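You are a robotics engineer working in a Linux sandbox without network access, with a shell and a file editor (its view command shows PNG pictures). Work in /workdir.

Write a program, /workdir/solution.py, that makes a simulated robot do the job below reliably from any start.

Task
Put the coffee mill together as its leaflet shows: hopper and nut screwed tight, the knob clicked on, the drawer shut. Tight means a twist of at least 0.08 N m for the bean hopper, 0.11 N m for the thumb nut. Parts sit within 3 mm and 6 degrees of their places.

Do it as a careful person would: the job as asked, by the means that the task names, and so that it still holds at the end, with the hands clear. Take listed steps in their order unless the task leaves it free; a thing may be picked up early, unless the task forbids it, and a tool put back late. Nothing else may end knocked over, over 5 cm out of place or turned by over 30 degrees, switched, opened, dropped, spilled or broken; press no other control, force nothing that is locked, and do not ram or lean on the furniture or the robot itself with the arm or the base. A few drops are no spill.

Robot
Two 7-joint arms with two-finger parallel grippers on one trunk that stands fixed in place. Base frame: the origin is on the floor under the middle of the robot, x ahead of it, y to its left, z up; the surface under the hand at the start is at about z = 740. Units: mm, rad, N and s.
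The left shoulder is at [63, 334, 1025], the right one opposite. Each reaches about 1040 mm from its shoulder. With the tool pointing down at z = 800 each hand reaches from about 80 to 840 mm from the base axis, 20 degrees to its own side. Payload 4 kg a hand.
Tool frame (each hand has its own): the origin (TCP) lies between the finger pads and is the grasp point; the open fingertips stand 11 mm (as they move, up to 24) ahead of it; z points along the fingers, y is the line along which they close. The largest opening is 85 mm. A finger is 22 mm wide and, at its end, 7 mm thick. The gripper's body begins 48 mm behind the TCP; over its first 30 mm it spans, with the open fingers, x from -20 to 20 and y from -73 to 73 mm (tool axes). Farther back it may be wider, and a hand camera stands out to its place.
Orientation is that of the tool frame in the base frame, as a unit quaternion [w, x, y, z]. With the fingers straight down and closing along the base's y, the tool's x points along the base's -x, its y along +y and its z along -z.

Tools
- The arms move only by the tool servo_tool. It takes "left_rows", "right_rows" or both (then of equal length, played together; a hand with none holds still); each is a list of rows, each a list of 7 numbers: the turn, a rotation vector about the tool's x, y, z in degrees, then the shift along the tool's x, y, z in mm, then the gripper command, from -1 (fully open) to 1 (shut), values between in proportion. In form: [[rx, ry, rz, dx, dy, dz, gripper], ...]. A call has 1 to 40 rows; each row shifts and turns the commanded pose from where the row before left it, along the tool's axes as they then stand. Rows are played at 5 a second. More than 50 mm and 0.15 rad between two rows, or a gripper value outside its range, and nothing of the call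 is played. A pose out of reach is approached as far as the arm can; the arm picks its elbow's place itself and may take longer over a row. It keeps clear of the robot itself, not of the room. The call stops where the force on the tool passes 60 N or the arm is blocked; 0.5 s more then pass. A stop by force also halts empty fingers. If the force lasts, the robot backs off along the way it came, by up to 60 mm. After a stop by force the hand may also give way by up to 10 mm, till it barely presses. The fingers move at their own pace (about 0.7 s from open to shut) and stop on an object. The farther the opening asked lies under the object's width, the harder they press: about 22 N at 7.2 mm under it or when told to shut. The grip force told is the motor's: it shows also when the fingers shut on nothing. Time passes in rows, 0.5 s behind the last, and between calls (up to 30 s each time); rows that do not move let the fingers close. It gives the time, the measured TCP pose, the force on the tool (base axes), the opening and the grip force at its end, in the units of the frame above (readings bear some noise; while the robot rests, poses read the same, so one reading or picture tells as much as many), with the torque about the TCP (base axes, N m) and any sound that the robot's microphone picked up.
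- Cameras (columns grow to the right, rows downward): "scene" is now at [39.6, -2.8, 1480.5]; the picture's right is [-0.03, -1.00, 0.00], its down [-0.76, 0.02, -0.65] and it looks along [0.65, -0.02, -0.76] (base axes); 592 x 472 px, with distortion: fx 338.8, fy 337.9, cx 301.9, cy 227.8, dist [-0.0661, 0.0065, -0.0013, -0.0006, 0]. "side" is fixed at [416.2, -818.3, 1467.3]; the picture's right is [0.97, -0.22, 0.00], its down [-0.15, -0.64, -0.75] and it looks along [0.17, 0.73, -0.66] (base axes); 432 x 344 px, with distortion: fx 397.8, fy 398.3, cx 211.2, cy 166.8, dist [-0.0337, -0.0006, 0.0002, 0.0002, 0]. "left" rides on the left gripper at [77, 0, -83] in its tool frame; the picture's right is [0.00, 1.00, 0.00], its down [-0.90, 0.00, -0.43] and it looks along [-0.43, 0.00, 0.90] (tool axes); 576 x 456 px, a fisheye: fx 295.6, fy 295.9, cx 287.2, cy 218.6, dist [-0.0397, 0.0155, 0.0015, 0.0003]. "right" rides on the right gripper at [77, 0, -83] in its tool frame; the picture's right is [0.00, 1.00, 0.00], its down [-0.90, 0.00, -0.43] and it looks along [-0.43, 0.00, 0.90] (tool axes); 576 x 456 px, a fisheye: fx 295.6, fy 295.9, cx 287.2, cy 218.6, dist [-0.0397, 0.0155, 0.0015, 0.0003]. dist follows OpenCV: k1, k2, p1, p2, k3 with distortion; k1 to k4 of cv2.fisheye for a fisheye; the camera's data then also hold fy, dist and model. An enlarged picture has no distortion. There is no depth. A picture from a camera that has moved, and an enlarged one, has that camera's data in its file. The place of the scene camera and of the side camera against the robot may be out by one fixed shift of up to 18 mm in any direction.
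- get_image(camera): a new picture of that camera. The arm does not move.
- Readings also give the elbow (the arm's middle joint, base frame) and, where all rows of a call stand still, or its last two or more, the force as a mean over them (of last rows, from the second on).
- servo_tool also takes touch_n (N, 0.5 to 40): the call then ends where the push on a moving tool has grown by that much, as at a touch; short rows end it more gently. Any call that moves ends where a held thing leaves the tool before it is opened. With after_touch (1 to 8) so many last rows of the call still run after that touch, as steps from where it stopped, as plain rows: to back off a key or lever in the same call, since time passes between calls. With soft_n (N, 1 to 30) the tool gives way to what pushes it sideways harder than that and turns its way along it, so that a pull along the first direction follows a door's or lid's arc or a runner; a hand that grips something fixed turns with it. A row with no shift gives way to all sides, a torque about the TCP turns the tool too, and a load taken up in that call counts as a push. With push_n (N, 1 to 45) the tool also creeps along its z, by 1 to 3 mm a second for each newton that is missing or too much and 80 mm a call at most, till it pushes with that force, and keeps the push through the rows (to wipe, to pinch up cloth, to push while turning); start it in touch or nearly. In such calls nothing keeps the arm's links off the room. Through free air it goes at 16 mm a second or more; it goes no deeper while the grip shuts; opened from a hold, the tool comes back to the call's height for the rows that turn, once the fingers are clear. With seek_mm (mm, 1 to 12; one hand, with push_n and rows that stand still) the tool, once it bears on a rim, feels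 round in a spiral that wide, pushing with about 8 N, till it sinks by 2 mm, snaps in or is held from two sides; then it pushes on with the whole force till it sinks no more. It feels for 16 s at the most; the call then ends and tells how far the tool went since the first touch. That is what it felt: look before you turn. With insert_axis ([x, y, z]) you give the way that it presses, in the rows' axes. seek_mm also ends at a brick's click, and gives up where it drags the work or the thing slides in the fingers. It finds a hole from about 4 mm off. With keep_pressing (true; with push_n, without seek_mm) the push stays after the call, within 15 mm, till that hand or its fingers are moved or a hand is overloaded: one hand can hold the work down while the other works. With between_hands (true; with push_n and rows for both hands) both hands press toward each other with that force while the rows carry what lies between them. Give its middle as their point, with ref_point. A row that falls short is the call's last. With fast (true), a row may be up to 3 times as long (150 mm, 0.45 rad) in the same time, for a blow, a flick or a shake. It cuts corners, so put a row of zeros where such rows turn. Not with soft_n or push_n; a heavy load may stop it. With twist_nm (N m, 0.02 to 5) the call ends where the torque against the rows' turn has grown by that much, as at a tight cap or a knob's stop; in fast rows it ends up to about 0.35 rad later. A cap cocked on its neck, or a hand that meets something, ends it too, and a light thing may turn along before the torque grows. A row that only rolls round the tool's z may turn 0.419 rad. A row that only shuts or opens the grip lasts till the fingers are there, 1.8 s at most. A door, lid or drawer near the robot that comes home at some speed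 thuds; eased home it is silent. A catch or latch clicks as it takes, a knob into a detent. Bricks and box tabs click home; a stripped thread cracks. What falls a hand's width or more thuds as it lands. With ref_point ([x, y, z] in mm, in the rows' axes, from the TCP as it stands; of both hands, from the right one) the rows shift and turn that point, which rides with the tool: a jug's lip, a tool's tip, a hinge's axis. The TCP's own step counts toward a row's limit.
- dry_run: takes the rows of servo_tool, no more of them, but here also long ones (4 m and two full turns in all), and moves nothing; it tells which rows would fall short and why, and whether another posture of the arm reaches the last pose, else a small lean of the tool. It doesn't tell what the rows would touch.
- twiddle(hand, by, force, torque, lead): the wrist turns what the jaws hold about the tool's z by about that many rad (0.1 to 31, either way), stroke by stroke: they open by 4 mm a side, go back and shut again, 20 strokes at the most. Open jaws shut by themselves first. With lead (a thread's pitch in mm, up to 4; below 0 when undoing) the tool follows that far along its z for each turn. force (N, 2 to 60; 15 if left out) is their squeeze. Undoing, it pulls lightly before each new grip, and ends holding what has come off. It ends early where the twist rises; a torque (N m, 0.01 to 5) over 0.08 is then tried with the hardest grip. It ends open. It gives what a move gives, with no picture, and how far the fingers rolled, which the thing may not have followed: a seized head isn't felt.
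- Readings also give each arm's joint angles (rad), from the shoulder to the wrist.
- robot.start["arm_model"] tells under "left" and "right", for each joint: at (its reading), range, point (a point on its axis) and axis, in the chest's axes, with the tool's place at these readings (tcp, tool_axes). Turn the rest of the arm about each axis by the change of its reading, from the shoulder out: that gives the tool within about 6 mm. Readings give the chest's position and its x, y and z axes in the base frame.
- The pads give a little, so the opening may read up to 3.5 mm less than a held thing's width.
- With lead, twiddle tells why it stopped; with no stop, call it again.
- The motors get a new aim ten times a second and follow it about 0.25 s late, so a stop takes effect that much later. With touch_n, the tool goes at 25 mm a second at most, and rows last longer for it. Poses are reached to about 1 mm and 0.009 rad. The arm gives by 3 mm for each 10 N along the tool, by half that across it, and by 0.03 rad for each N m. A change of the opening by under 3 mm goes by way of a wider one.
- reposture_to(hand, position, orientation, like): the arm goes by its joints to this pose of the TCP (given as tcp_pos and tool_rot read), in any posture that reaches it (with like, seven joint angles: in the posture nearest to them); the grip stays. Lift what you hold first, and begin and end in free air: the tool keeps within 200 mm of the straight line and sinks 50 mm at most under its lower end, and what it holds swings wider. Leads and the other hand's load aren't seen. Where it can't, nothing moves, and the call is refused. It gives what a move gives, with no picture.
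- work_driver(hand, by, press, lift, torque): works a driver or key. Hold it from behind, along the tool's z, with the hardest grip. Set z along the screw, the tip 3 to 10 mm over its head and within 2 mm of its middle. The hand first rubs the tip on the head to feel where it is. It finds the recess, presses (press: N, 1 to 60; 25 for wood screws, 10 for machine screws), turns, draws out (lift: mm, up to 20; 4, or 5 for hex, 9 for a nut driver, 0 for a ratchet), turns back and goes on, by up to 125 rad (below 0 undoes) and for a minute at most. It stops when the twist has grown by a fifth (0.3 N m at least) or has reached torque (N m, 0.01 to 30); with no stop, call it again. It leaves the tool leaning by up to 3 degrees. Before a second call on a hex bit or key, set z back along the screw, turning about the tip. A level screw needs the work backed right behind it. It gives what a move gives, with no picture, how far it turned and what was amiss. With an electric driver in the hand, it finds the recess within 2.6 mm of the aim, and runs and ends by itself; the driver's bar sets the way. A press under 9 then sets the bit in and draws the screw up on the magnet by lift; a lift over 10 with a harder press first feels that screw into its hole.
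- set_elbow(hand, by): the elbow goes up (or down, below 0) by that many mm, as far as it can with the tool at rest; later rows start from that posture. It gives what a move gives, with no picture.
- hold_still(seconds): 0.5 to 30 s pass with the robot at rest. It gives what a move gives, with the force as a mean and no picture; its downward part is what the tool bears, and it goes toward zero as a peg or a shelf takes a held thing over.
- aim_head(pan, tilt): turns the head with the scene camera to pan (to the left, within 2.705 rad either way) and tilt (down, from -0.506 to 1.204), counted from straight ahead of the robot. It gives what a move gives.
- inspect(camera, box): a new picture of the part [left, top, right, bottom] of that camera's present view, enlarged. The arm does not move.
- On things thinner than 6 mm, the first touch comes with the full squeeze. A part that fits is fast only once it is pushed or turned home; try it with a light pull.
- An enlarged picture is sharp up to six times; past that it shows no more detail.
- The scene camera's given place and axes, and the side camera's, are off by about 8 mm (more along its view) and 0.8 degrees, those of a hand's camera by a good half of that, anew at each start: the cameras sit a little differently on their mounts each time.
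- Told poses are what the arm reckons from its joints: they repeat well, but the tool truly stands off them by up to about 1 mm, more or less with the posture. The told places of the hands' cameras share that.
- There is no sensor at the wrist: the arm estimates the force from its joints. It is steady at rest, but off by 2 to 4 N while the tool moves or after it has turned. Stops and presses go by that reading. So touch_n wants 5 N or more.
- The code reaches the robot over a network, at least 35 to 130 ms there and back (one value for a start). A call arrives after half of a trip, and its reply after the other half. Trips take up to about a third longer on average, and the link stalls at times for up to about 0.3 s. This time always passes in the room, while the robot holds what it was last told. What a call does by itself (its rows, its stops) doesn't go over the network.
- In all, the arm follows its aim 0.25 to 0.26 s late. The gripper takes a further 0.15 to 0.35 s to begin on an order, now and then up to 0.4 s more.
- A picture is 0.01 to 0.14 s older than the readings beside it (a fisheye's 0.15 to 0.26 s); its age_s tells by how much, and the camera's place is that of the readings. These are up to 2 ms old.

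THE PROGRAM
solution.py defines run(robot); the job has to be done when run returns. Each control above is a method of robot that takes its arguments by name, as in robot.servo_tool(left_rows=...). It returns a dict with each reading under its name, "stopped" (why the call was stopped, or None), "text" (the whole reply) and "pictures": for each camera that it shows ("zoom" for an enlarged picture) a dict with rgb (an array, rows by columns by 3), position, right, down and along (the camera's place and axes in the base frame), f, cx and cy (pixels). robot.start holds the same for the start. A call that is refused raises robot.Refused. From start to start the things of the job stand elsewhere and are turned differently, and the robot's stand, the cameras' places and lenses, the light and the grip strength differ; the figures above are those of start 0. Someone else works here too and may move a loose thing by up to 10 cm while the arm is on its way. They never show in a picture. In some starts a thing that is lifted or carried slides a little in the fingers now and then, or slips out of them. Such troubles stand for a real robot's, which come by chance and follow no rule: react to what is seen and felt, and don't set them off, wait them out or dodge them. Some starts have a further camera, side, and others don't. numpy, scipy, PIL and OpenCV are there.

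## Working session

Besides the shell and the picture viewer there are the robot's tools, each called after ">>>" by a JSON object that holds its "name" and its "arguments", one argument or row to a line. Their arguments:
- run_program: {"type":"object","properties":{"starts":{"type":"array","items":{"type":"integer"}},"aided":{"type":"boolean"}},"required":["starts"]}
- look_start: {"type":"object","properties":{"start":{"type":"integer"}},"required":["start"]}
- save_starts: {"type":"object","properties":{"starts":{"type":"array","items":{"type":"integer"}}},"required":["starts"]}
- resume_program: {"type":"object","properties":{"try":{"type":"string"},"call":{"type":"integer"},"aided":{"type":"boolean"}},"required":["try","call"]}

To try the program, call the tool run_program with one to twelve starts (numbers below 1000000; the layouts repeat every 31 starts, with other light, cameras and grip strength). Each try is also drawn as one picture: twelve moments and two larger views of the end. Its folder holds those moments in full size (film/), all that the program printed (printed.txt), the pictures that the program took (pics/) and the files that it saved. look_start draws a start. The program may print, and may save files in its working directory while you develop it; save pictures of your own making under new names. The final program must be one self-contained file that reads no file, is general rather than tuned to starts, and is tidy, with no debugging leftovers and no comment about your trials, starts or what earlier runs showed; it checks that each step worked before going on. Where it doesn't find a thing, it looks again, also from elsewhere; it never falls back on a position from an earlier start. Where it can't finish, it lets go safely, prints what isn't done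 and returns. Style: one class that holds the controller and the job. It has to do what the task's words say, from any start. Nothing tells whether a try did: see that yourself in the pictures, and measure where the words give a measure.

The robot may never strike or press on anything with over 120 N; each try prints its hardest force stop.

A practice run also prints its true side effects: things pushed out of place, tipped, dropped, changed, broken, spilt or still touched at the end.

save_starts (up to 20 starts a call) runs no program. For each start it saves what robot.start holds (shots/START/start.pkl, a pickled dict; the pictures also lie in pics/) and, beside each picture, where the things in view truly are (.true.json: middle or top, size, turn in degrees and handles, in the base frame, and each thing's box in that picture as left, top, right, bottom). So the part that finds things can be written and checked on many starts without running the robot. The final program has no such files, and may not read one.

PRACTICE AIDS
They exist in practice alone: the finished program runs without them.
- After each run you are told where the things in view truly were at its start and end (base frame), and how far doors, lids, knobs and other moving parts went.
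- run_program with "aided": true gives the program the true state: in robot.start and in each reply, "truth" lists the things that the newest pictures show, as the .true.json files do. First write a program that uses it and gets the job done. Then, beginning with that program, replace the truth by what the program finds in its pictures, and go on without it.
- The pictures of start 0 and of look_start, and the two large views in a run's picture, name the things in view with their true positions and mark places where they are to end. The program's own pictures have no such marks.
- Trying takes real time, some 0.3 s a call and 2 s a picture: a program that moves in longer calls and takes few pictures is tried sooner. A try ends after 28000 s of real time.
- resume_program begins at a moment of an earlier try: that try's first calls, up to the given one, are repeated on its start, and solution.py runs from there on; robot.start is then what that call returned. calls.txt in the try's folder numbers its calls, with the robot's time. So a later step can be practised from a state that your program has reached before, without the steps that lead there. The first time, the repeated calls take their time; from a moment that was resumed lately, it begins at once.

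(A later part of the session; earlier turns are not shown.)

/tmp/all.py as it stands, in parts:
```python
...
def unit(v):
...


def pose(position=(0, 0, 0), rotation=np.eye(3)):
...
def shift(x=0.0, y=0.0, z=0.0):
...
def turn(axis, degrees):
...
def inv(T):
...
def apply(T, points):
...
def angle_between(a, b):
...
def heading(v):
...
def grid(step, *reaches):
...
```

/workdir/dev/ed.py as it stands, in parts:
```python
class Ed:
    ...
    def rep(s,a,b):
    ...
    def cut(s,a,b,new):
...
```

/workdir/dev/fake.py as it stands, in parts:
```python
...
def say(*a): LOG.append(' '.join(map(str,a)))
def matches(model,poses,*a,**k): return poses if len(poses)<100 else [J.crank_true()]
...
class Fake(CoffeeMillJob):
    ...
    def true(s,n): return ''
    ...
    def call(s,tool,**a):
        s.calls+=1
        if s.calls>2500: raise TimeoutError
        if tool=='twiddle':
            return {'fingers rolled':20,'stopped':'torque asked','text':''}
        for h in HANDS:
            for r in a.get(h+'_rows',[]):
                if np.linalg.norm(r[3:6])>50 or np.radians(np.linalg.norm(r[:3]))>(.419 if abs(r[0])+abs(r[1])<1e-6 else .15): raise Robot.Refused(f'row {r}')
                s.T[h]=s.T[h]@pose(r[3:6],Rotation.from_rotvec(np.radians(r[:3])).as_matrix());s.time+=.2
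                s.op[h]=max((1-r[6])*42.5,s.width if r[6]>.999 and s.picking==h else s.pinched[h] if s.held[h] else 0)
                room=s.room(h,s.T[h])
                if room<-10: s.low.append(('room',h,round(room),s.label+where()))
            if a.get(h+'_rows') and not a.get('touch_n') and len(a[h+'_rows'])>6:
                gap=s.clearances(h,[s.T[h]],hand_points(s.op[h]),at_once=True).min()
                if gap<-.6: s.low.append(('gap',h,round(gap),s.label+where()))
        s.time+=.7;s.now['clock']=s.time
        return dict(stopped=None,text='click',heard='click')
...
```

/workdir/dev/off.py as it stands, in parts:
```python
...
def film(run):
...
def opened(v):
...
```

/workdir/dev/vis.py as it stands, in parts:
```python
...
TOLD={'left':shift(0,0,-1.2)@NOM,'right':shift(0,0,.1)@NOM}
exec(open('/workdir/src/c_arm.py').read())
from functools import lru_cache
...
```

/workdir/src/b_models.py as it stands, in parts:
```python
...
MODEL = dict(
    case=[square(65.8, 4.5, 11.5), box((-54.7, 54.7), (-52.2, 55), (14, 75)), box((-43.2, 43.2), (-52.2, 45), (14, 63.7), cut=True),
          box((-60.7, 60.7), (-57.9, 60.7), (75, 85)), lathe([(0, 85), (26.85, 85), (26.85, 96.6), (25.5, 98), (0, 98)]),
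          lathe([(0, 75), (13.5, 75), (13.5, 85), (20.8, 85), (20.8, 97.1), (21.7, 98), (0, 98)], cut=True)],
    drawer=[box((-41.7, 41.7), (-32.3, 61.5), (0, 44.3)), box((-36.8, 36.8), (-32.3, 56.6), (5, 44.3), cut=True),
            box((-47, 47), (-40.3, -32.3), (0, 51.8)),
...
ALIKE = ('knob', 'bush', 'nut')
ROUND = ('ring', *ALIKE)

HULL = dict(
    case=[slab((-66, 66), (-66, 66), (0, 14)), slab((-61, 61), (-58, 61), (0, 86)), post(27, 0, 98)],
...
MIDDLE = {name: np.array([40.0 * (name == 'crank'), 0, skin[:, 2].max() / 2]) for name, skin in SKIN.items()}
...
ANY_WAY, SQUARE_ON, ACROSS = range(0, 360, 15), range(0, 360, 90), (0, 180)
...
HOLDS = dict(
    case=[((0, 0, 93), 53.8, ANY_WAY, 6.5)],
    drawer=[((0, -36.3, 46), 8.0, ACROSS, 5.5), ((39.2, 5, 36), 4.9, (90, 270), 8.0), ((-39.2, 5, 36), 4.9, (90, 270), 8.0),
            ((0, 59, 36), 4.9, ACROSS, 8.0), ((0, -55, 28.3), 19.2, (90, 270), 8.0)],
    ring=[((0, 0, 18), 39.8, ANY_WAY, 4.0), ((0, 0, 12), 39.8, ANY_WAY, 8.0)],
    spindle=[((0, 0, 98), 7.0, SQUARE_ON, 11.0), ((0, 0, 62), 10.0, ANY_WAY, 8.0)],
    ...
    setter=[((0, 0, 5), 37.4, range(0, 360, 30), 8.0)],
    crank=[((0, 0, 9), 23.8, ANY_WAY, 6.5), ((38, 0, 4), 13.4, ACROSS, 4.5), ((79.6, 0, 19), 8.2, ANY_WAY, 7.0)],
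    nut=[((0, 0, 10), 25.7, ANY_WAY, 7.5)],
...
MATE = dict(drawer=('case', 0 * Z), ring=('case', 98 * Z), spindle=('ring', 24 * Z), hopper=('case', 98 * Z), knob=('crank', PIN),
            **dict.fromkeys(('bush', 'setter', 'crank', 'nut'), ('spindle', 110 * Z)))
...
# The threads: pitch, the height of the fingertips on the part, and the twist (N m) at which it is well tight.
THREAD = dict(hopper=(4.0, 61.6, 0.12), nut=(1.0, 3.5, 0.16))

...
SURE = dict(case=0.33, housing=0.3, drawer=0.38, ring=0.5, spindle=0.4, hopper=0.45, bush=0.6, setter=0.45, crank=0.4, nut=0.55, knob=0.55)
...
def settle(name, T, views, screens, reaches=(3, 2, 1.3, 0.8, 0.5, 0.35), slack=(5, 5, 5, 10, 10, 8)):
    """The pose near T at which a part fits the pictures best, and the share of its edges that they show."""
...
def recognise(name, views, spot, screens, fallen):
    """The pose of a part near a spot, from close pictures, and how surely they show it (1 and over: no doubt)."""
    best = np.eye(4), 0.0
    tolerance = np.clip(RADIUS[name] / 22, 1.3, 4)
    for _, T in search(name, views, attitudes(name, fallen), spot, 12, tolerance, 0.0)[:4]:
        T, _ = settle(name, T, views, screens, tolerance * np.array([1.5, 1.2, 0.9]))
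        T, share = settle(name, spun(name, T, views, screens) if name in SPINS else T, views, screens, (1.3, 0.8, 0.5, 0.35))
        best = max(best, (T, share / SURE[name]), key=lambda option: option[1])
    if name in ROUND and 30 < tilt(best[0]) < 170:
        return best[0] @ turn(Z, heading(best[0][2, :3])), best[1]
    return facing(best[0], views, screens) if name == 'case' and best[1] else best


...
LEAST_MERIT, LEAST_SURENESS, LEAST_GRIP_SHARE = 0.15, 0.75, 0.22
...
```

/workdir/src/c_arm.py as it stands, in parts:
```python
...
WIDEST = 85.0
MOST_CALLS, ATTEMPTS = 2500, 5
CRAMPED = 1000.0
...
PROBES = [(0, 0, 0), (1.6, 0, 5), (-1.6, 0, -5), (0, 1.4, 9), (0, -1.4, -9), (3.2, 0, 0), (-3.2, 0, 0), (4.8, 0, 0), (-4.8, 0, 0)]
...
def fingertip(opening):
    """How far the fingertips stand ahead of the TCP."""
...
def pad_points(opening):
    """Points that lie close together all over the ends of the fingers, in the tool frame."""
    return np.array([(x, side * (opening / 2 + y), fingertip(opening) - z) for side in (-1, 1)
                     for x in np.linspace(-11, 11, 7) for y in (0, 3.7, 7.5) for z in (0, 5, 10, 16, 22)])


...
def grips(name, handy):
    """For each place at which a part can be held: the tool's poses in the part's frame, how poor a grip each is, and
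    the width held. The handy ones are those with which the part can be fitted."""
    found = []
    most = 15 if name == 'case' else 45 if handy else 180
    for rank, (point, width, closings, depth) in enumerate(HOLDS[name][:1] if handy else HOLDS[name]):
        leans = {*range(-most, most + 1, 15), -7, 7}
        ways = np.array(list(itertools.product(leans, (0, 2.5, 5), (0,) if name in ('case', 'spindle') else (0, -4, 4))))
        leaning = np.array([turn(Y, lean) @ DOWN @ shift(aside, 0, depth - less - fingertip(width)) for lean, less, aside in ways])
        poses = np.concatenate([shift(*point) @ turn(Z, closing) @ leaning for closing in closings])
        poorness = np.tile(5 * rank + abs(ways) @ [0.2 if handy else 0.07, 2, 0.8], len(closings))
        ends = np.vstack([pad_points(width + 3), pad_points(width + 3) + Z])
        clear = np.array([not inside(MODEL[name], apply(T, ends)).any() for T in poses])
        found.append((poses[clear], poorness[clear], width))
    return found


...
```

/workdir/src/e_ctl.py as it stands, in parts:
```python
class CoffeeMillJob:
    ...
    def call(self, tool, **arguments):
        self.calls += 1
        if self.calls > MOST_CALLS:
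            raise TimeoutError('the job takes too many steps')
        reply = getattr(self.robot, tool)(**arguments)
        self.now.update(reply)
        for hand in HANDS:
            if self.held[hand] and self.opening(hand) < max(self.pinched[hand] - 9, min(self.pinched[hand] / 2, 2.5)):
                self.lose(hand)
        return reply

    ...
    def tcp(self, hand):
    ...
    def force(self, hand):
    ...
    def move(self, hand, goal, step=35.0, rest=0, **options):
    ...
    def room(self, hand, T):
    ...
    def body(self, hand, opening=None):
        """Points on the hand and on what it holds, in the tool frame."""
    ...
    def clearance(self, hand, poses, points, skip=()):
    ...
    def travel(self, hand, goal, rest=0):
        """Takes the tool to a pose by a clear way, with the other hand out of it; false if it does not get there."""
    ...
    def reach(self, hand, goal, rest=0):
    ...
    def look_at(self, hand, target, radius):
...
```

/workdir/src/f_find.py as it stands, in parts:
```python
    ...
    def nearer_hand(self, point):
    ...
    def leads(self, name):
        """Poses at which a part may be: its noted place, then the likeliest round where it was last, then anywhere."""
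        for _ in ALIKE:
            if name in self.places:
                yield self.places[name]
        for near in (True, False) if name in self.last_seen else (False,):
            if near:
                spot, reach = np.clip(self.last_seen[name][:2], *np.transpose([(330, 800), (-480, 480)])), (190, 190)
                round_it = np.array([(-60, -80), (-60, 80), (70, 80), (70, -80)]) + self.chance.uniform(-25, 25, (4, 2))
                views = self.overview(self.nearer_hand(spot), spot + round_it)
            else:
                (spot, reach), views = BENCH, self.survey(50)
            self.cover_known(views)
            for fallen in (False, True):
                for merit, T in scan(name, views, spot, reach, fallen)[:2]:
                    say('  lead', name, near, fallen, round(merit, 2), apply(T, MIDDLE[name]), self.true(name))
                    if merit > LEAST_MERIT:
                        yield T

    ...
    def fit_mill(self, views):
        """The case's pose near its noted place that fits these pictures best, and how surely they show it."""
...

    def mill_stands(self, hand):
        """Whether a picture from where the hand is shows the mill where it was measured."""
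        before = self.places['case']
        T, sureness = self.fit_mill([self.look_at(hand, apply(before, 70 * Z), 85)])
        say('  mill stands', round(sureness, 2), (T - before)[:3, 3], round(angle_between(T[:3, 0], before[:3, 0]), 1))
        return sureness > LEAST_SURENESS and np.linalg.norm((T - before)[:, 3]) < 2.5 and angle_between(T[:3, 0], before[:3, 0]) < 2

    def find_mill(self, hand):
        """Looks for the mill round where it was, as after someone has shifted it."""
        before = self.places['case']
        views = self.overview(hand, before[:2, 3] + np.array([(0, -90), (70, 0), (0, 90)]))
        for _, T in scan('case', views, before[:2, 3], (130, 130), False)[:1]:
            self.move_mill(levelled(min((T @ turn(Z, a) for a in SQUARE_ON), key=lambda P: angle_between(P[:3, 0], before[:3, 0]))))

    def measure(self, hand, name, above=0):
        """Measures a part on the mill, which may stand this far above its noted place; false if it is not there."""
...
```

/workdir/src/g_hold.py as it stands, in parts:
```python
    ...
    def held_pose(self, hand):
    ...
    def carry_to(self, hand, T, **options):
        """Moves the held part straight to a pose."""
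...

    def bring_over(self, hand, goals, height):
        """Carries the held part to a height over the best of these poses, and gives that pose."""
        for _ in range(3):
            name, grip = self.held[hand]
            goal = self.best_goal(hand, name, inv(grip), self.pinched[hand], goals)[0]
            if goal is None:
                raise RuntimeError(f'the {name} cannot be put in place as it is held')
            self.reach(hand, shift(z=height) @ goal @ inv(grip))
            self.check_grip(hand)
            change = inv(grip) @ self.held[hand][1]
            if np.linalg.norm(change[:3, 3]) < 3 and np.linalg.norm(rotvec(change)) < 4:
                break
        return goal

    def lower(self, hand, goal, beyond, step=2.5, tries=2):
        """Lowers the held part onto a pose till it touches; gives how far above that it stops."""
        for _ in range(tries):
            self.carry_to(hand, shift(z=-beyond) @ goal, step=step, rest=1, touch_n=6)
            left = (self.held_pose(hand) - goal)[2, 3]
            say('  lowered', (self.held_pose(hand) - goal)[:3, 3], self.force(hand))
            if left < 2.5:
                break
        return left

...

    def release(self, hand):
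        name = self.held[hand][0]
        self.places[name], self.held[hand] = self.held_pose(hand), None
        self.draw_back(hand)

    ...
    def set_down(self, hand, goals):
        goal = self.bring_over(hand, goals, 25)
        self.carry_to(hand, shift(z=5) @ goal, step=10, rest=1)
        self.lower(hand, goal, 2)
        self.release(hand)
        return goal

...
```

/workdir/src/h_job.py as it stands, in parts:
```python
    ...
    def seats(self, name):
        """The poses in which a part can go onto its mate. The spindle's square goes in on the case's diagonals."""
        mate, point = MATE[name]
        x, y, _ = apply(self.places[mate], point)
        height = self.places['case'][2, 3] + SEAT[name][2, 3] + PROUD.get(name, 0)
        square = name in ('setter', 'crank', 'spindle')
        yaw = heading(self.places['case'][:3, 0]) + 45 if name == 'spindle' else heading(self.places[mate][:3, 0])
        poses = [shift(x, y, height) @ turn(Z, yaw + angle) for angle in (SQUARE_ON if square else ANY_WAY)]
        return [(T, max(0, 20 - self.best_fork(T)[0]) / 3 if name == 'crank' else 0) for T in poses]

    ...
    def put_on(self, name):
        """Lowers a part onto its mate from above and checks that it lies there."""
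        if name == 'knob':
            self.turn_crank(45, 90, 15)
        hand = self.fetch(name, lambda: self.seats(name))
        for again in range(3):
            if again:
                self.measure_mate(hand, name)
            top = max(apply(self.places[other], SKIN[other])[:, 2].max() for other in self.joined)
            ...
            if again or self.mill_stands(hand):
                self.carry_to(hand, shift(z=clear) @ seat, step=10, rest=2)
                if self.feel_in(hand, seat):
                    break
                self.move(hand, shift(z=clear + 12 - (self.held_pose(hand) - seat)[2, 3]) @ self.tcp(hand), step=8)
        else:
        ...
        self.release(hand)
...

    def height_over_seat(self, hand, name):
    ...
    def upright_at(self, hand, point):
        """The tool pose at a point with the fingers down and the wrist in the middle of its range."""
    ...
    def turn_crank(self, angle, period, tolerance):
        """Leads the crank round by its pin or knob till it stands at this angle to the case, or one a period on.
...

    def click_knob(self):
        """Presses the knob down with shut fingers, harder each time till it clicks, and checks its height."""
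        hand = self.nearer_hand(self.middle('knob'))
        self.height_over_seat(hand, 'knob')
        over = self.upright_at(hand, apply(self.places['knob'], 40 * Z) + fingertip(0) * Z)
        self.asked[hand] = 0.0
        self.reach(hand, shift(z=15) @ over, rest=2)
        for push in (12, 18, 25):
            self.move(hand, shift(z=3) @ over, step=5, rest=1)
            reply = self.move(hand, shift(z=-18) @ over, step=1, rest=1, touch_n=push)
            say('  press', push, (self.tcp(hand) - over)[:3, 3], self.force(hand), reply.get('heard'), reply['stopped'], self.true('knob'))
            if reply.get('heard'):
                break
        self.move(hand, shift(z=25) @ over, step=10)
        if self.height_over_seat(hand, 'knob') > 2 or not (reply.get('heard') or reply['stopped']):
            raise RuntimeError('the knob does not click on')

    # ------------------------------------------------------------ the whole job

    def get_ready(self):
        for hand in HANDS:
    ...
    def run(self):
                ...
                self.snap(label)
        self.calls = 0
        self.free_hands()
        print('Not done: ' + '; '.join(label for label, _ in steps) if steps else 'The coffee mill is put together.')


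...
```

```bash
cd /workdir; f(){ sed 's/the commanded pose is now.*//' | cut -c1-140; }; echo 43; awk '/DONE 3 /{f=1} /DONE 4 /{f=0} f' runs/022_start43/out.txt | f | head -60;  awk '/DONE 10 /{f=1} /DONE 11 /{f=0} f' runs/022_start43/out.txt | f | grep -v "^mill\|crank 0" | head -32; echo 32;  awk '/DONE 6 /{f=1} /DONE 7 /{f=0} f' runs/022_start32/out.txt | f; echo 9;  awk '/DONE 4 /{f=1} /DONE 5 /{f=0} f' runs/022_start9/out.txt | f; grep "true up" runs/022_start{43,32,9,42}/out.txt | cut -c1-150
```

```text
43
== DONE 3 fit the drawer call 160 clock 309.0 real 544
locate ring left ring 1.33 [461.2 137.3 752.2] 0 0 <462 136 752 y84 t0>
plan ring left direct 329
mill left 1.71 [420.5 -20.3 740.6] -89.8 <422 -20 789 y-90 t0>
  last look 0.82 tool 0 lean 0 39.8
  shut 39.2 39.8 32.8 [-0.4  0.5 -0.1] [-1.2 -0.2 -0.4]
  grip ring 0.79 [ 0.3  0.1 -1.4] [-0.1  0.1  0. ] opening 39.2
  grip ring 0.88 [ 0.1 -0.  -0.2] [ 0.   0.1 -0. ] opening 39.2
  mill stands 3.13 [ 1.8  0.7 -0.5] 0.0
  lowered [ 1.1 -0.1 11.9] [ 0.3  1.  -1.2]
  lowered [-0.6 -0.4 13.4] [-0.8  0.2  0.3]
  lowered [ 0.1  0.  13.3] [-0.2 -0.6  1.7]
!! fit the ring row 2 steps farther than a row can; nothing moved 363
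  lowered [1.  0.3 1. ] [-0.1  0.6  0.1]
locate ring left ring 1.18 [450.4 209.8 751.8] 0 0 <451 210 752 y104 t0>
plan ring left direct 391
mill left 1.55 [420.5 -20.4 740.6] -89.9 <422 -20 789 y-90 t0>
  last look 0.79 tool 0 lean 0 39.8
  shut 40.0 39.8 31.9 [ 0.2 -0.4 -0.2] [ 0.7 -0.1  0.4]
  grip ring 0.81 [ 0.5  0.1 -1.2] [-0.  -0.4 -0. ] opening 40.0
  grip ring 0.88 [ 0.1 -0.  -0.2] [-0.   0.1 -0. ] opening 40.0
  mill stands 3.19 [ 2.1  0.8 -0.6] 0.0
  lowered [ 1.6  1.  10.9] [ 3.3  0.8 -0.6]
  lowered [-1.5 -0.8 13.3] [ 0.9 -0.2  0.3]
  lowered [ 0.1 -0.2 13.2] [0.6 0.9 1.1]
!! fit the ring row 2 steps farther than a row can; nothing moved 428
  lowered [ 0.4 -0.9  1.3] [-2.   0.   1.9]
locate ring left ring 1.2 [539.2 268.9 752.2] 0 0 <540 268 752 y109 t0>
plan ring left direct 457
mill left 1.77 [420.9 -20.3 740.4] -89.9 <422 -20 789 y-90 t0>
  last look 0.82 tool 0 lean 0 39.8
  shut 39.6 39.8 32.0 [-0.  -0.1  0.8] [-0.9  0.4  1.3]
  grip ring 0.8 [ 0.7  0.1 -1.2] [-0.   0.1 -0. ] opening 39.6
  grip ring 0.87 [ 0.2 -0.  -0.3] [-0.   0.1 -0. ] opening 39.6
  mill stands 2.72 [ 1.4  0.6 -0.3] 0.1
  lowered [ 0.6  0.  12.4] [ 0.7  2.  -1.3]
  lowered [ 1.3  0.8 10.9] [ 3.3  1.  -0.2]
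  lowered [-1.4 -1.3 13.7] [-2.4 -0.4  0.2]
!! fit the ring row 2 steps farther than a row can; nothing moved 494
  lowered [0.8 0.5 1.2] [-0.5  0.3  1.4]
locate ring left ring 1.17 [449.6 210.5 752.4] 0 0 <450 210 752 y100 t0>
plan ring left direct 522
mill left 1.73 [420.9 -20.7 740.2] -90.0 <422 -20 789 y-90 t0>
  last look 0.79 tool 0 lean 0 39.8
  shut 39.6 39.8 32.6 [-0.1 -0.6 -0.1] [ 3.  -0.9  1.2]
  grip ring 0.8 [ 0.7  0.1 -0.8] [-0.   0.1  0. ] opening 39.6
  grip ring 0.87 [ 0.1 -0.  -0.2] [ 0.   0.2 -0. ] opening 39.6
  mill stands 3.08 [ 1.2  1.  -0. ] 0.1
  lowered [1.1 0.9 2.1] [ 4.   1.9 -1. ]
  measure ring left 0.73 [-0.7  0.4 84.9] -30.0 0.2 <422 -20 837 y69 t0>
== DONE 10 fit the nut call 632 clock 1424.4 real 2272
  crank off by 5.8 <449 -51 925 y-51 t1>
locate knob right knob 1.48 [ 693.5 -306.7  767.9] 0 0 <694 -307 768 y-11 t0>
plan knob right direct 1461
  measure crank right 0.63 [  1.1   1.1 171.7] -50.7 0.5 <449 -51 925 y-51 t1>
  last look 0.92 tool 0 lean 0 32.0
  shut 31.7 32.0 32.4 [ 0.2 -0.2 -0.2] [0.7 0.3 0.3]
  grip knob 0.84 [ 0.2  0.1 -0.3] [-0.4 -0.1 -0. ] opening 31.7
  grip knob 0.87 [-0. -0.  0.] [-0.  0. -0.] opening 31.7
  mill stands 2.45 [-0.2  0.1  0.1] 0.0
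  lowered [ 0.8 -0.2 12. ] [-0.4  2.7  0.4]
  lowered [ 0.3 -0.4 12.2] [ 1.5 -1.5  0.5]
  lowered [-0.3  0.4 13.1] [ 1.5 -1.5  0.7]
!! fit the knob row 2 steps farther than a row can; nothing moved 1514
  lowered [ 0.  -0.1  0.6] [-1.6  1.4 -1.4]
  crank off by 7.2 <447 -51 925 y-53 t0>
locate knob right knob 1.38 [ 449.7 -210.1  760.3] 0 0 <450 -210 760 y-42 t0>
plan knob right direct 1553
  measure crank right 0.65 [  0.6   1.  171.7] -52.6 0.1 <447 -51 925 y-53 t0>
  last look 0.91 tool 0 lean 0 32.0
  shut 31.3 32.0 32.7 [-0.1 -0.6  0.1] [-1.1 -1.3  0.7]
  grip knob 0.88 [ 0.5  0.1 -0.1] [0.5 0.2 0. ] opening 31.3
  grip knob 0.86 [ 0. -0.  0.] [ 0.  -0.1 -0. ] opening 31.3
  mill stands 2.28 [ 0.2 -0.3  0.4] 0.0
    TEXT 722 heard: snap
  lowered [-0.1 -0.5 -1.8] [0.1 0.2 3.9]
  measure knob right 0.81 [ 64.1  48.7 180.2] 22.4 0.3 <471 -84 940 y-20 t0>
  measure knob right 0.85 [ 64.1  48.9 180. ] 22.4 0.4 <471 -84 940 y-20 t0>
  press 12 [ 0.9 -1.4 -2.5] [-1.1  1.1 -0.5] None stopped in row 14 (right hand): the force on the tool changed by as much as was asked; the
  press 18 [ 0.5  0.3 -2.5] [ 2.5 -0.3  3.1] None stopped in row 17 (right hand): the force on the tool changed by as much as was asked; the
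  press 25 [ 0.3  0.  -2.7] [ 1.  -0.7  2.9] None stopped in row 20 (right hand): the force on the tool changed by as much as was asked; the
  measure knob right 0.86 [ 64.3  49.3 179.2] 22.3 1.0 <471 -85 939 y-21 t1>
32
== DONE 6 fit the hopper call 305 clock 638.7 real 1144
locate bush right bush 1.32 [ 675.6 -334.8  759.4] 0 0 <676 -335 760 y-169 t0>
plan bush right direct 652
mill right 1.37 [382.6  -0.2 739.8] -90.6 <383 0 789 y-90 t0>
  measure spindle right 0.8 [ 1.2  1.  78.3] 43.8 0.2 <384 -2 879 y-136 t0>
  last look 0.89 tool 0 lean 0 25.9
  shut 25.6 25.9 27.7 [ 0.1  0.4 -0.5] [2.  2.9 0.5]
  grip bush 0.81 [ 0.3  0.  -1. ] [ 0.4  0.2 -0. ] opening 25.6
  grip bush 0.79 [ 0.2  0.  -0.5] [-0.1 -0.4 -0. ] opening 25.6
  mill stands 2.29 [-0.2 -0.2  0.1] 0.6
  lowered [ 0.7  0.1 12.8] [-0.9  1.1  2.6]
  lowered [-0.3  0.1 12.1] [-1.4  1.2  0.1]
  lowered [ 0.5 -0.4 13.6] [-0.1 -2.1  0.7]
!! fit the bush row 2 steps farther than a row can; nothing moved 706
  lowered [0.7 0.5 0.9] [-1.2  0.6  3.6]
locate bush left bush 1.22 [540.1  90.5 751.8] 0 1 <540 90 752 y-74 t0>
plan bush left direct 736
mill left 2.13 [382.3   0.  739.7] -90.0 <383 -1 789 y-90 t0>
  measure spindle left 0.81 [ 1.3  0.6 79.2] 44.8 0.2 <384 -1 879 y-136 t0>
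  last look 0.85 tool 1 lean 0 25.9
  shut 25.9 25.9 28.3 [ 0.4 -0.7 -0.7] [0.9 0.4 0.6]
  grip bush 0.84 [ 0.4 -0.  -0.6] [-0.4  0.7  0. ] opening 25.9
  grip bush 0.84 [ 0.2 -0.  -0.3] [-0.1  0.3  0. ] opening 25.9
  mill stands 2.24 [ 1.2 -0.2  0.5] 0.1
  lowered [-0.3  0.7  0.3] [ 0.3 -0.9  0.6]
  measure bush left 0.89 [  0.1   0.6 140. ] -15.2 0.4 <383 0 891 y-90 t0>
9
== DONE 4 fit the ring call 191 clock 358.9 real 677
locate spindle left spindle 1.41 [597.5 159.2 807.6] 7 0 <598 159 808 y-82 t0>
plan spindle left direct 372
mill left 1.73 [ 362.6 -120.3  739.9] -89.9 <363 -121 789 y-90 t0>
  measure ring left 0.83 [-0.7 -0.3 85. ] -59.9 0.1 <363 -120 837 y133 t0>
  last look 0.61 tool 0 lean 0 7.0
  shut 7.0 7.0 43.3 [ 0.1 -0.2  0.1] [ 0.7 -1.1  0.4]
  grip spindle 0.46 [1.8 0.1 5.4] [-0.1 -4.3  1.1] opening 7.0
  grip spindle 0.52 [ 2.  -0.1 -0.4] [-0.1 -1.5 -0.2] opening 7.0
  mill stands 2.47 [-0.2  0.6 -0.3] 0.1
  lowered [-0.5 -0.2 23.8] [-1.2  0.5 -0.7]
  lowered [ 0.4 -0.1 24.2] [0.  0.  0.7]
  lowered [-0.6  0.4 22.9] [ 0.2  2.  -1.4]
!! fit the spindle row 2 steps farther than a row can; nothing moved 422
  lowered [-0.6  0.6 -2.4] [ 0.9  0.9 -0.7]
locate spindle right spindle 1.19 [604.1 -32.9 799. ] 52 0 <604 -32 800 y-129 t0>
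plan spindle right direct 454
mill right 1.55 [ 363.4 -121.   739.6] -90.0 <363 -121 789 y-90 t0>
  measure ring right 0.7 [-0.2 -0.2 84.9] -60.0 0.6 <363 -121 837 y132 t0>
  last look 0.64 tool 0 lean 0 7.0
  shut 7.0 7.0 43.7 [-0.4  0.6  0.4] [ 0.4  0.2 -0.3]
  grip spindle 0.56 [-1.3 -0.2  1.6] [ 0.2  1.  -0.4] opening 7.0
  grip spindle 0.44 [-0.1 -0.1  0. ] [-0.   0.3  0.1] opening 7.0
  mill stands 1.8 [0.2 0.3 0.4] 0.1
  lowered [ 0.5  0.2 -1. ] [-2.   0.8 -0.4]
  measure spindle right 0.72 [-0.3  0.7 78.8] 44.1 0.2 <364 -121 879 y-136 t0>
runs/022_start43/out.txt:  true up right -0.16 [40.5 43.4 43.8 49.3 49.1 54.2 48.8 45.7 38.9 36.5 33.7 32.4 32.2]
runs/022_start43/out.txt:  true up right 0.0 [24.9 28.5 34.6 39.2 38.8 46.3 54.2 47.5 35.3 33.3 38.  31.9 32.2]
runs/022_start43/out.txt:  true up left -0.04 [33.1 37.4 41.7 42.7 44.3 47.7 49.6 42.4 40.3 35.9 34.2 30.9 30.4]
runs/022_start43/out.txt:  true up left -0.07 [26.9 28.7 32.7 38.7 45.7 50.1 50.4 40.6 34.9 30.6 28.5 27.5 27.3]
runs/022_start32/out.txt:  true up right -0.14 [33.3 36.6 39.3 41.8 42.3 45.  42.8 39.5 39.1 38.7 36.  29.9 27. ]
runs/022_start32/out.txt:  true up right 0.15 [21.9 25.4 20.6 23.1 29.2 34.6 44.9 53.6 45.3 36.5 30.4 28.1 26. ]
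runs/022_start32/out.txt:  true up left -0.01 [33.4 34.3 36.8 38.8 38.9 43.2 45.  42.8 40.3 38.2 35.1 32.6 31.2]
runs/022_start32/out.txt:  true up left 0.15 [25.1 26.2 28.5 30.4 32.4 39.1 45.1 54.6 45.4 38.9 35.3 30.  28.7]
runs/022_start9/out.txt:  true up right 0.1 [30.8 32.5 32.9 36.9 42.1 42.5 45.5 46.7 43.  41.  37.5 34.8 32.6]
runs/022_start9/out.txt:  true up right 0.15 [28.7 29.7 29.2 33.9 35.9 40.5 46.4 52.8 41.2 33.1 30.1 27.8 25.5]
runs/022_start9/out.txt:  true up left -0.29 [36.1 38.1 41.  46.5 49.7 46.4 41.9 36.6 35.6 33.3 33.  35.3 33.9]
runs/022_start9/out.txt:  true up left 0.01 [25.8 28.2 26.3 29.9 39.4 43.6 49.5 46.4 42.8 38.9 34.1 34.7 28.2]
runs/022_start42/out.txt:  true up left 0.07 [30.3 31.4 35.8 39.5 41.  44.3 49.6 49.  46.4 41.3 36.5 32.7 31.5]
runs/022_start42/out.txt:  true up left 0.0 [21.2 28.1 28.9 29.7 33.9 40.9 50.9 45.4 38.8 35.  30.1 26.2 27.8]
runs/022_start42/out.txt:  true up right 0.08 [26.3 29.6 29.1 32.8 30.6 32.1 34.6 31.2 34.5 28.3 30.1 30.  30.7]
runs/022_start42/out.txt:  true up right 0.3 [25.8 25.3 26.8 25.8 28.9 31.2 32.  40.3 45.3 38.3 35.3 32.8 28.9]
```

```bash
cd /workdir; f(){ sed 's/the commanded pose is now.*//' | cut -c1-150; }; echo 42; awk '/DONE 10 /{f=1} /DONE 11 /{f=0} f' runs/022_start42/out.txt | f | grep -v "^mill" | head -50; echo; for s in 0 14 17 32 33 35 37 42 43 47 9; do echo -n "$s: "; awk '/^plan/{p=$2} /lowered/{gsub(/[][]/," "); printf "%s:%s ", substr(p,1,3), $4}' runs/022_start$s/out.txt; echo; done; grep -h "mill stands" runs/022_start*/out.txt | awk '{print $3}' | sort -n | head -8 | xargs; grep -h "TEXT\|STOP" runs/022_start*/out.txt | grep -v "thud\|left the tool\|snap" | cut -c1-170 | head
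```

```text
42
== DONE 10 fit the nut call 776 clock 1831.9 real 2939
  crank 0.43 [ -1.3   0.5 174.6] 41.4 1.4 <453 28 925 y41 t0>
  crank off by 3.5 <453 28 925 y41 t0>
locate knob right knob 1.17 [698.5 -31.6 759.4] 0 1 <697 -31 760 y-30 t0>
plan knob right direct 1875
  measure crank right 0.45 [ -1.    0.5 171.2] 41.8 0.4 <453 28 925 y41 t0>
  last look 0.9 tool 8 lean 7 32.0
  shut 31.4 32.0 32.9 [-0.5 -0.7  0.8] [ 1.4  0.2 -1.9]
  grip knob 0.86 [ 0.2  0.1 -1.2] [ 0.4 -0.8  0.1] opening 31.4
  grip knob 0.81 [ 0.3 -0.  -0.4] [-0.   0.2 -0. ] opening 31.4
  mill stands 1.83 [-0.4  0.4  0.1] 0.3
    TEXT 818 heard: snap
  lowered [ 0.4 -0.2 -1.2] [0.9 0.8 1.1]
  measure knob right 0.78 [-53.3  59.6 180.1] 11.8 0.4 <483 53 940 y-18 t0>
  measure knob left 0.75 [-52.8  60.5 181.1] 11.9 0.2 <483 53 940 y-18 t0>
  press 12 [ 0.8  0.4 -2.8] [1.  0.7 3.4] None stopped in row 15 (left hand): the force on the tool changed by as much as was asked; the commanded pos
  press 18 [ 0.1  0.2 -2.9] [1.4 0.5 2.2] None stopped in row 18 (left hand): the force on the tool changed by as much as was asked; the commanded pos
  press 25 [ 1.1 -0.3 -3.9] [-2.1  1.5 23.3] None None <487 53 937 y-17 t2>
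  measure knob left 0.66 [-54.2  61.7 179.9] 11.9 0.3 <484 54 940 y-15 t1>
!! fit the knob the knob does not click on 2006
  measure knob left 0.86 [-53.3  61.  180.2] 11.8 0.8 <484 54 940 y-15 t1>
  press 12 [ 0.2  0.2 -2.2] [1.7 1.5 5.1] None stopped in row 12 (left hand): the force on the tool changed by as much as was asked; the commanded pos
  press 18 [ 0.8  0.  -2.2] [0.1 0.8 2.2] None stopped in row 19 (left hand): the force on the tool changed by as much as was asked; the commanded pos
  press 25 [ 2.2 -2.5 -3.1] [-1.8  1.3 22.5] None None <487 53 937 y-15 t2>
  measure knob left 0.71 [-54.   61.3 180.2] 11.8 0.8 <484 54 940 y-12 t1>
!! fit the knob the knob does not click on 2070
  measure knob left 0.84 [-53.5  60.8 180.3] 12.0 0.8 <484 54 940 y-12 t1>
  press 12 [ 0.7 -0.5 -2.5] [1.2 0.9 1.6] None stopped in row 15 (left hand): the force on the tool changed by as much as was asked; the commanded pos
  press 18 [ 0.8 -0.5 -2.5] [-0.9  0.7  1.7] None stopped in row 18 (left hand): the force on the tool changed by as much as was asked; the commanded 
  press 25 [ 2.5 -1.4 -3.3] [-1.   0.4 24. ] None None <488 51 937 y-12 t2>
  measure knob left 0.82 [-52.3  63.4 180. ] 12.0 1.0 <485 52 940 y-10 t1>
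!! fit the knob the knob does not click on 2126
  measure knob left 0.79 [-51.8  62.7 179.9] 11.9 0.7 <485 52 940 y-10 t1>
  press 12 [ 0.8  0.4 -2. ] [3.5 1.1 2. ] None stopped in row 15 (left hand): the force on the tool changed by as much as was asked; the commanded pos
  press 18 [ 0.7  0.1 -2.3] [0.9 2.1 2.8] None stopped in row 17 (left hand): the force on the tool changed by as much as was asked; the commanded pos
  press 25 [ 1.8 -2.1 -2.1] [-2.5 -0.4  3.7] None stopped in row 22 (left hand): the force on the tool changed by as much as was asked; the commanded 
  measure knob left 0.78 [-49.2  65.8 180.2] 11.9 0.8 <488 49 940 y-10 t1>

0: cas:0.4 rin:1.3 spi:0.6 hop:0.4 bus:0.4 set:-0.8 cra:1. nut:0.2 kno:-2.1 
14: cas:0.8 rin:0.8 spi:1.9 hop:0.5 bus:-0.4 bus:0.2 set:-1.2 cra:0.4 nut:-0.7 kno:-1.9 
17: cas:1.1 rin:0.6 spi:2.5 hop:0. bus:0.9 set:-0.4 cra:-0.2 nut:0.1 kno:-2.1 
32: cas:0.7 rin:0.4 spi:-1.2 hop:-0.5 bus:12.8 bus:12.1 bus:13.6 bus:0.9 bus:0.3 set:-0.8 cra:1.2 nut:0. kno:-2.2 
33: cas:-0.1 dra:-1.1 rin:0.9 spi:-0.1 hop:0.3 bus:0.6 set:-0.7 cra:0.7 nut:-0.3 
35: cas:0.4 rin:0.9 spi:-0.8 hop:-0.1 bus:-0. set:-0.4 cra:2. nut:-0.1 kno:-1.5 
37: cas:0.5 rin:1. spi:1.4 hop:-0.4 bus:0.7 set:-0.6 cra:0.7 nut:0. kno:-2.8 
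42: cas:0.1 rin:0.9 spi:-0.1 hop:-0.7 bus:0.7 bus:13. bus:12.5 bus:13.1 bus:11.8 bus:11.6 bus:10.6 bus:2.8 bus:2.8 bus:12.5 bus:0.5 set:-0.4 cra:-0.2 nut:-0.4 kno:-1.2 
43: cas:0.4 rin:11.9 rin:13.4 rin:13.3 rin:1. rin:10.9 rin:13.3 rin:13.2 rin:1.3 rin:12.4 rin:10.9 rin:13.7 rin:1.2 rin:2.1 spi:0.1 hop:-0. bus:0.3 set:-0.9 cra:0.9 nut:0. kno:12. kno:12.2 kno:13.1 kno:0.6 kno:-1.8 
47: cas:0.3 dra:7.2 dra:7.2 rin:1.4 spi:22.3 spi:22.4 spi:-3. hop:0.6 bus:0.7 set:-0.4 cra:1.1 nut:-0.2 kno:-2.6 
9: cas:0.1 rin:-0.4 spi:23.8 spi:24.2 spi:22.9 spi:-2.4 spi:-1. hop:-1.3 bus:0.6 set:-0.9 
0.75 1.45 1.47 1.51 1.66 1.71 1.76 1.8
```

```bash
cd /workdir; cp -r src /tmp/src_022; export OMP_NUM_THREADS=1 OPENBLAS_NUM_THREADS=1; cat > /tmp/e.py <<'E'
exec(open('/workdir/dev/ed.py').read())
with Ed('e_ctl.py') as e:
    e.rep("        self.now.update(reply)\n","        self.now.update(reply)\n        self.clicked |= any(sound in str(reply.get('heard')) for sound in ('snap', 'click'))\n")
    e.rep("        self.calls = 0\n","        self.clicked = False\n        self.calls = 0\n")
with Ed('c_arm.py') as e:
    e.rep("MOST_CALLS, ATTEMPTS = 2500, 5","MOST_CALLS, ATTEMPTS = 2500, 8")
    e.rep("np.array([(x, side * (opening / 2 + y), fingertip(opening) - z) for side in (-1, 1)\n                     for x in np.linspace(-11, 11, 7)",
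          "np.array([(x * (12.5 if z else 11), side * (opening / 2 + y), fingertip(opening) - z) for side in (-1, 1)\n                     for x in np.linspace(-1, 1, 7)")
    e.rep("ends = np.vstack([pad_points(width + 3), pad_points(width + 3) + Z])","ends = np.vstack([pad_points(width + 3) + margin for margin in (0, Z, 1.2 * X, -1.2 * X)])")
with Ed('b_models.py') as e:
    e.rep("((79.6, 0, 19), 8.2, ANY_WAY, 7.0)","((79.6, 0, 22), 8.2, ANY_WAY, 9.0)")
    e.rep("nut=(1.0, 3.5, 0.16)","nut=(1.0, 3.5, 0.18)")
    e.rep("ROUND = ('ring', *ALIKE)\n","ROUND = ('ring', *ALIKE)\nSQUARE = ('spindle', 'setter', 'crank')\n")
    e.rep("""    if name in ROUND and 30 <""","""    if name in ('crank', 'drawer'):
        middle = pose(apply(best[0], MIDDLE[name]))
        turns = [middle @ turn(Z, angle) @ inv(middle) @ best[0] for angle in np.arange(-9, 10, 1.5)]
        T, share = settle(name, matches(MODEL[name], turns, views, grid(1.5, 8, 8, 2), 1, 4, screens)[0], views, screens)
        best = max(best, (T, share / SURE[name]), key=lambda option: option[1])
    if name in ROUND and 30 <""")
with Ed('f_find.py') as e:
    e.cut("    def mill_stands","    def find_mill",'''    def mill_stands(self, hand):
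        """Whether a picture from where the hand is shows the case where it was measured; if so, the two are averaged."""
        before = self.places['case']
        T, sureness = self.fit_mill([self.look_at(hand, apply(before, 70 * Z), 85)])
        change = (T - before)[:3, 3] * [1, 1, 0]
        say('  mill stands', round(sureness, 2), change, round(angle_between(T[:3, 0], before[:3, 0]), 1))
        if sureness < LEAST_SURENESS or np.linalg.norm(change) > 3 or angle_between(T[:3, 0], before[:3, 0]) > 2:
            return False
        self.places['case'] = pose(change / 2) @ before
        return True

''')
    e.rep('''its noted place, then the likeliest round where it was last, then anywhere."""
''','''its noted place, its seat if it was lost over that, the likeliest round
        where it was last, then anywhere."""
        if name in MATE and name in self.last_seen and name not in self.places:
            self.places[name] = self.seats(name)[0][0]
            over_seat = np.linalg.norm((self.middle(name) - self.last_seen[name])[:2]) < 50
            if not (over_seat and self.measure(self.nearer_hand(self.middle(name)), name, 40)):
                del self.places[name]
''')
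with Ed('g_hold.py') as e:
    e.cut("    def bring_over","        for _ in range(3):",'''    def come_near(self, hand, goal):
        """Covers most of the way to a high goal low over the table, where a part that slips takes no harm."""
        start = self.tcp(hand)
        way = (start - goal)[:2, 3]
        for distance in range(120, int(np.linalg.norm(way)), 25) if goal[2, 3] > start[2, 3] + 60 else ():
            T = pose([*goal[:2, 3] + distance * unit(way), start[2, 3] + 10], goal[:3, :3])
            if self.room(hand, T) > 5 and self.clearance(hand, [T], self.body(hand)) > 22:
                self.travel(hand, T)
                return

    def bring_over(self, hand, goals, height):
        """Carries the held part to a height over the best of these poses, and gives that pose."""
''')
    e.rep("""            self.reach(hand, shift(z=height) @ goal @ inv(grip))
""","""            self.come_near(hand, shift(z=height) @ goal @ inv(grip))
            self.reach(hand, shift(z=height) @ goal @ inv(grip))
""")
    e.cut("    def lower(self","    def release",'''    def lower(self, hand, goal, beyond, step=2.5, push=6):
        """Lowers the held part onto a pose, or that far beyond, till it touches; gives how far above the pose it stops."""
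        self.carry_to(hand, shift(z=-beyond) @ goal, step=step, rest=1, touch_n=push)
        say('  lowered', (self.held_pose(hand) - goal)[:3, 3], self.force(hand))
        return (self.held_pose(hand) - goal)[2, 3]

    def feel_in(self, hand, seat, beyond=3):
        """Lowers the held part onto its seat; where it stops short, lifts it a little and tries close by."""
        name = self.held[hand][0]
        axes = turn(Z, heading(self.tcp(hand)[:3, 1]) - 90)
        left = self.lower(hand, seat, beyond)
        for x, y, angle in PROBES if name == 'spindle' else PROBES[:5]:
            if left < 3.5:
                break
            aim = pose(apply(axes, (x, y, 0))) @ seat @ turn(Z, angle * (name in SQUARE))
            self.move(hand, shift(z=3) @ self.tcp(hand))
            self.carry_to(hand, shift(z=left + 3) @ aim, rest=1)
            left = self.lower(hand, aim, beyond, step=1.5, push=9)
        return left < 3.5

    def let_down(self, hand, goal):
        """Lowers the held part onto a level surface and lets it go."""
        if self.lower(hand, goal, 2) > 2.5:
            self.lower(hand, goal, 2)
        self.release(hand)

''')
    e.rep("""        self.lower(hand, goal, 2)
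        self.release(hand)
        return goal""","""        self.let_down(hand, goal)
        return goal""")
    e.rep("""goal @ inv(grip))
        self.lower(hand, goal, 2)
        self.release(hand)""","""goal @ inv(grip))
        self.let_down(hand, goal)""")
with Ed('h_job.py') as e:
    e.rep("""        square = name in ('setter', 'crank', 'spindle')
""","")
    e.rep("(SQUARE_ON if square else ANY_WAY)","(SQUARE_ON if name in SQUARE else ANY_WAY)")
    e.rep("""            self.turn_crank(45, 90, 15)
""","""            self.turn_crank(45, 90, 15)
            self.clicked = False
""")
    e.rep("""                self.carry_to(hand, shift(z=clear) @ seat, step=10, rest=2)
                if self.feel_in(hand, seat):
                    break
""","""                seat = pose(self.seats(name)[0][0][:3, 3], seat[:3, :3])
                self.carry_to(hand, shift(z=clear) @ seat, step=10, rest=2)
                threaded = name != 'bush' or self.feel_in(hand, shift(z=24) @ seat, 0)
                if threaded and name == 'bush':  # it now draws the loose spindle upright, over the hopper's bearing
                    seat[:2, 3] = self.places['case'][:2, 3]
                    self.lower(hand, shift(z=17) @ seat, 0, push=12)
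                if threaded and self.feel_in(hand, seat):
                    break
""")
    e.cut("    def click_knob","    # ------------------------------------------------------------ the whole job",'''    def click_knob(self):
        """Presses the knob down with shut fingers, harder each time till it has clicked, and checks its height."""
        hand = self.nearer_hand(self.middle('knob'))
        height = self.height_over_seat(hand, 'knob')
        if height > 2 or not self.clicked:
            over = self.upright_at(hand, apply(self.places['knob'], 40 * Z) + fingertip(0) * Z)
            self.asked[hand] = 0.0
            self.reach(hand, shift(z=15) @ over, rest=2)
            for push in (12, 18, 24):
                self.move(hand, shift(z=3) @ over, step=5, rest=1)
                self.move(hand, shift(z=-18) @ over, step=1, rest=1, touch_n=push)
                say('  press', push, (self.tcp(hand) - over)[:3, 3], self.force(hand), self.clicked, self.true('knob'))
                if self.clicked:
                    break
            self.move(hand, shift(z=25) @ over, step=10)
            height = self.height_over_seat(hand, 'knob')
        if height > (2 if self.clicked else 0):
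            raise RuntimeError('the knob does not click on')

''')
t=open('/workdir/dev/fake.py').read()
t=t.replace("        s.time+=.7;","        s.clicked=True;s.time+=.7;")
open('/workdir/dev/fake.py','w').write(t)
E
python3 /tmp/e.py; cat > /tmp/a.py <<'E'
exec(open('/workdir/dev/off.py').read())
for n in HOLDS: print(n,[len(g[0]) for g in grips(n,True)],[len(g[0]) for g in grips(n,False)], 'best', [round(g[1].min(),1) if len(g[1]) else None for g in grips(n,False)])
F=[v for v in film('022_start9') if v['call']>395 and 'crank' in v['places'] and not v['held'] and v['opening']>80]
print([(v['call'],v['hand']) for v in F])
for i in range(len(F)-2):
    if F[i+2]['call']-F[i]['call']<=6 and F[i]['call']>415 and np.linalg.norm(F[i]['tool'][:2,3]-(466,-172))<70 and F[i+2]['tool'][2,3]<900:
        V=[opened(v) for v in F[i:i+3]]; P=F[i]['places']; t=time.time()
        T,s=recognise('crank',V,apply(P['crank'],MIDDLE['crank']),[(MODEL['case'],P['case'])],True); print(F[i]['call'],round(s,2),apply(T,MIDDLE['crank']),heading(T[:3,0]),round(time.time()-t))
E
(timeout 200 python3 /tmp/a.py & timeout 250 python3 dev/fake.py 9,14,8,2; wait) 2>&1 | cut -c1-500
```

```text
The coffee mill is put together.
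9 25s sim 839 case R, drawer L, ring L, spindle L, hopper L, bush R, setter R, crank R staged, crank R, nut R, knob R, ['  fork right 30.0'] {}
case [264] [264] best [np.float64(0.0)]
drawer [162] [242, 486, 486, 486, 234] best [np.float64(0.0), np.float64(5.0), np.float64(10.0), np.float64(15.0), np.float64(20.0)]
ring [1944] [5832, 5832] best [np.float64(0.0), np.float64(5.0)]
spindle [108] [324, 1944] best [np.float64(0.0), np.float64(5.0)]
hopper [834] [2278, 3624] best [np.float64(0.0), np.float64(5.0)]
bush [1944] [5832, 5832, 912] best [np.float64(0.0), np.float64(5.0), np.float64(22.6)]
setter [972] [2916] best [np.float64(0.0)]
crank [820] [2092, 486, 2886] best [np.float64(0.0), np.float64(5.0), np.float64(10.0)]
nut [1944] [5832] best [np.float64(0.0)]
knob [1944] [5832, 2736] best [np.float64(0.0), np.float64(12.4)]
[(407, 'right'), (409, 'right'), (412, 'right'), (414, 'right'), (416, 'right'), (426, 'right'), (428, 'right'), (430, 'right'), (440, 'right'), (442, 'right'), (445, 'right'), (455, 'right'), (457, 'right'), (459, 'right'), (469, 'right'), (471, 'right'), (473, 'right'), (483, 'right'), (485, 'right'), (488, 'right'), (498, 'right'), (500, 'right'), (502, 'right')]
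426 1.42 [ 466.21 -172.1   751.32] 95.3870682118756 3
440 1.35 [ 466.05 -172.    751.66] 95.30534323092128 4
455 1.4 [ 466.09 -171.98  751.67] 95.25506712483903 4
469 1.41 [ 467.86 -176.56  751.84] 95.25269426221003 4
483 1.42 [ 468.   -176.64  751.6 ] 95.30499191721773 4
498 1.34 [ 464.85 -167.14  751.6 ] 96.3236266028706 4
The coffee mill is put together.
14 50s sim 929 case L, drawer L, ring L, spindle L, hopper L, bush L staged, bush R, setter R, crank R, nut R, knob R, ['  fork left 27.0'] {}
The coffee mill is put together.
8 29s sim 919 case R, drawer R, ring L, spindle L, hopper L, bush R, setter R, crank R, nut R staged, nut L, knob R, ['  fork right 30.0'] {}
The coffee mill is put together.
2 20s sim 883 case L, drawer L, ring L, spindle L, hopper L, bush R, setter R, crank R, nut L, knob R, ['  fork left 27.0'] {}
```

```bash
cd /workdir; grep -n "say(" src/*.py | wc -l; grep -n "def rays\|on_level" src/*.py; awk 'length>130' src/*.py | grep -v "say(" | cut -c1-170; python3 -m pyflakes --version 2>&1 | head -1; python3 -m flake8 --version 2>&1 | head -1
```

```text
22
    case=[square(65.8, 4.5, 11.5), box((-54.7, 54.7), (-52.2, 55), (14, 75)), box((-43.2, 43.2), (-52.2, 45), (14, 63.7), cut=True),
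YAWS = dict(case=range(0, 360, 6), drawer=range(0, 360, 8), crank=range(0, 360, 10), setter=(0, 10, 20), board=range(-120, -59, 3))
SURE = dict(case=0.33, housing=0.3, drawer=0.38, ring=0.5, spindle=0.4, hopper=0.45, bush=0.6, setter=0.45, crank=0.4, nut=0.55, knob=0.55)
        leans = [turn(X, a) @ turn(Y, b) for a in (-135, -90, -45, 45, 90, 135, 180) for b in (0, -10 * (a == 180))] if fallen else tips(0, 13, 13)
    levels = (0,) if name in ('case', 'board') else (0, 8, 16) if name == 'setter' else (0, 8, 15, 22) if name == 'crank' else (0, 8) if tolerance > 2 else (0, 4, 8)
    options = [settle('case', T @ turn(Z, a), views, screens, (3, 2, 1.3, 0.8, 0.5, 0.35), (3, 3, 2, 0.3, 0.3, 2)) for a in SQUARE_ON]
        leaning = np.array([turn(Y, lean) @ DOWN @ shift(aside, 0, depth - less - fingertip(width)) for lean, less, aside in ways])
            self.move_mill(levelled(min((T @ turn(Z, a) for a in SQUARE_ON), key=lambda P: angle_between(P[:3, 0], before[:3, 0]))))
        views = self.watch(hand, apply(self.places[name], focus + above / 4 * Z), radius + above / 3, 2, skip=self.joined + [name],
            costs = poorness + 4 * hands.index(hand) + angle_between(starts[:, :3, 2], -Z) / 15 + self.arm_cost(hand, starts, width)
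            self.places['drawer'] = matches(MODEL['drawer'], [case @ SEAT['drawer']], views, ways, 1.2, 4, self.screens('drawer'))[0]
python3.13: No module named pyflakes
python3.13: No module named flake8
```

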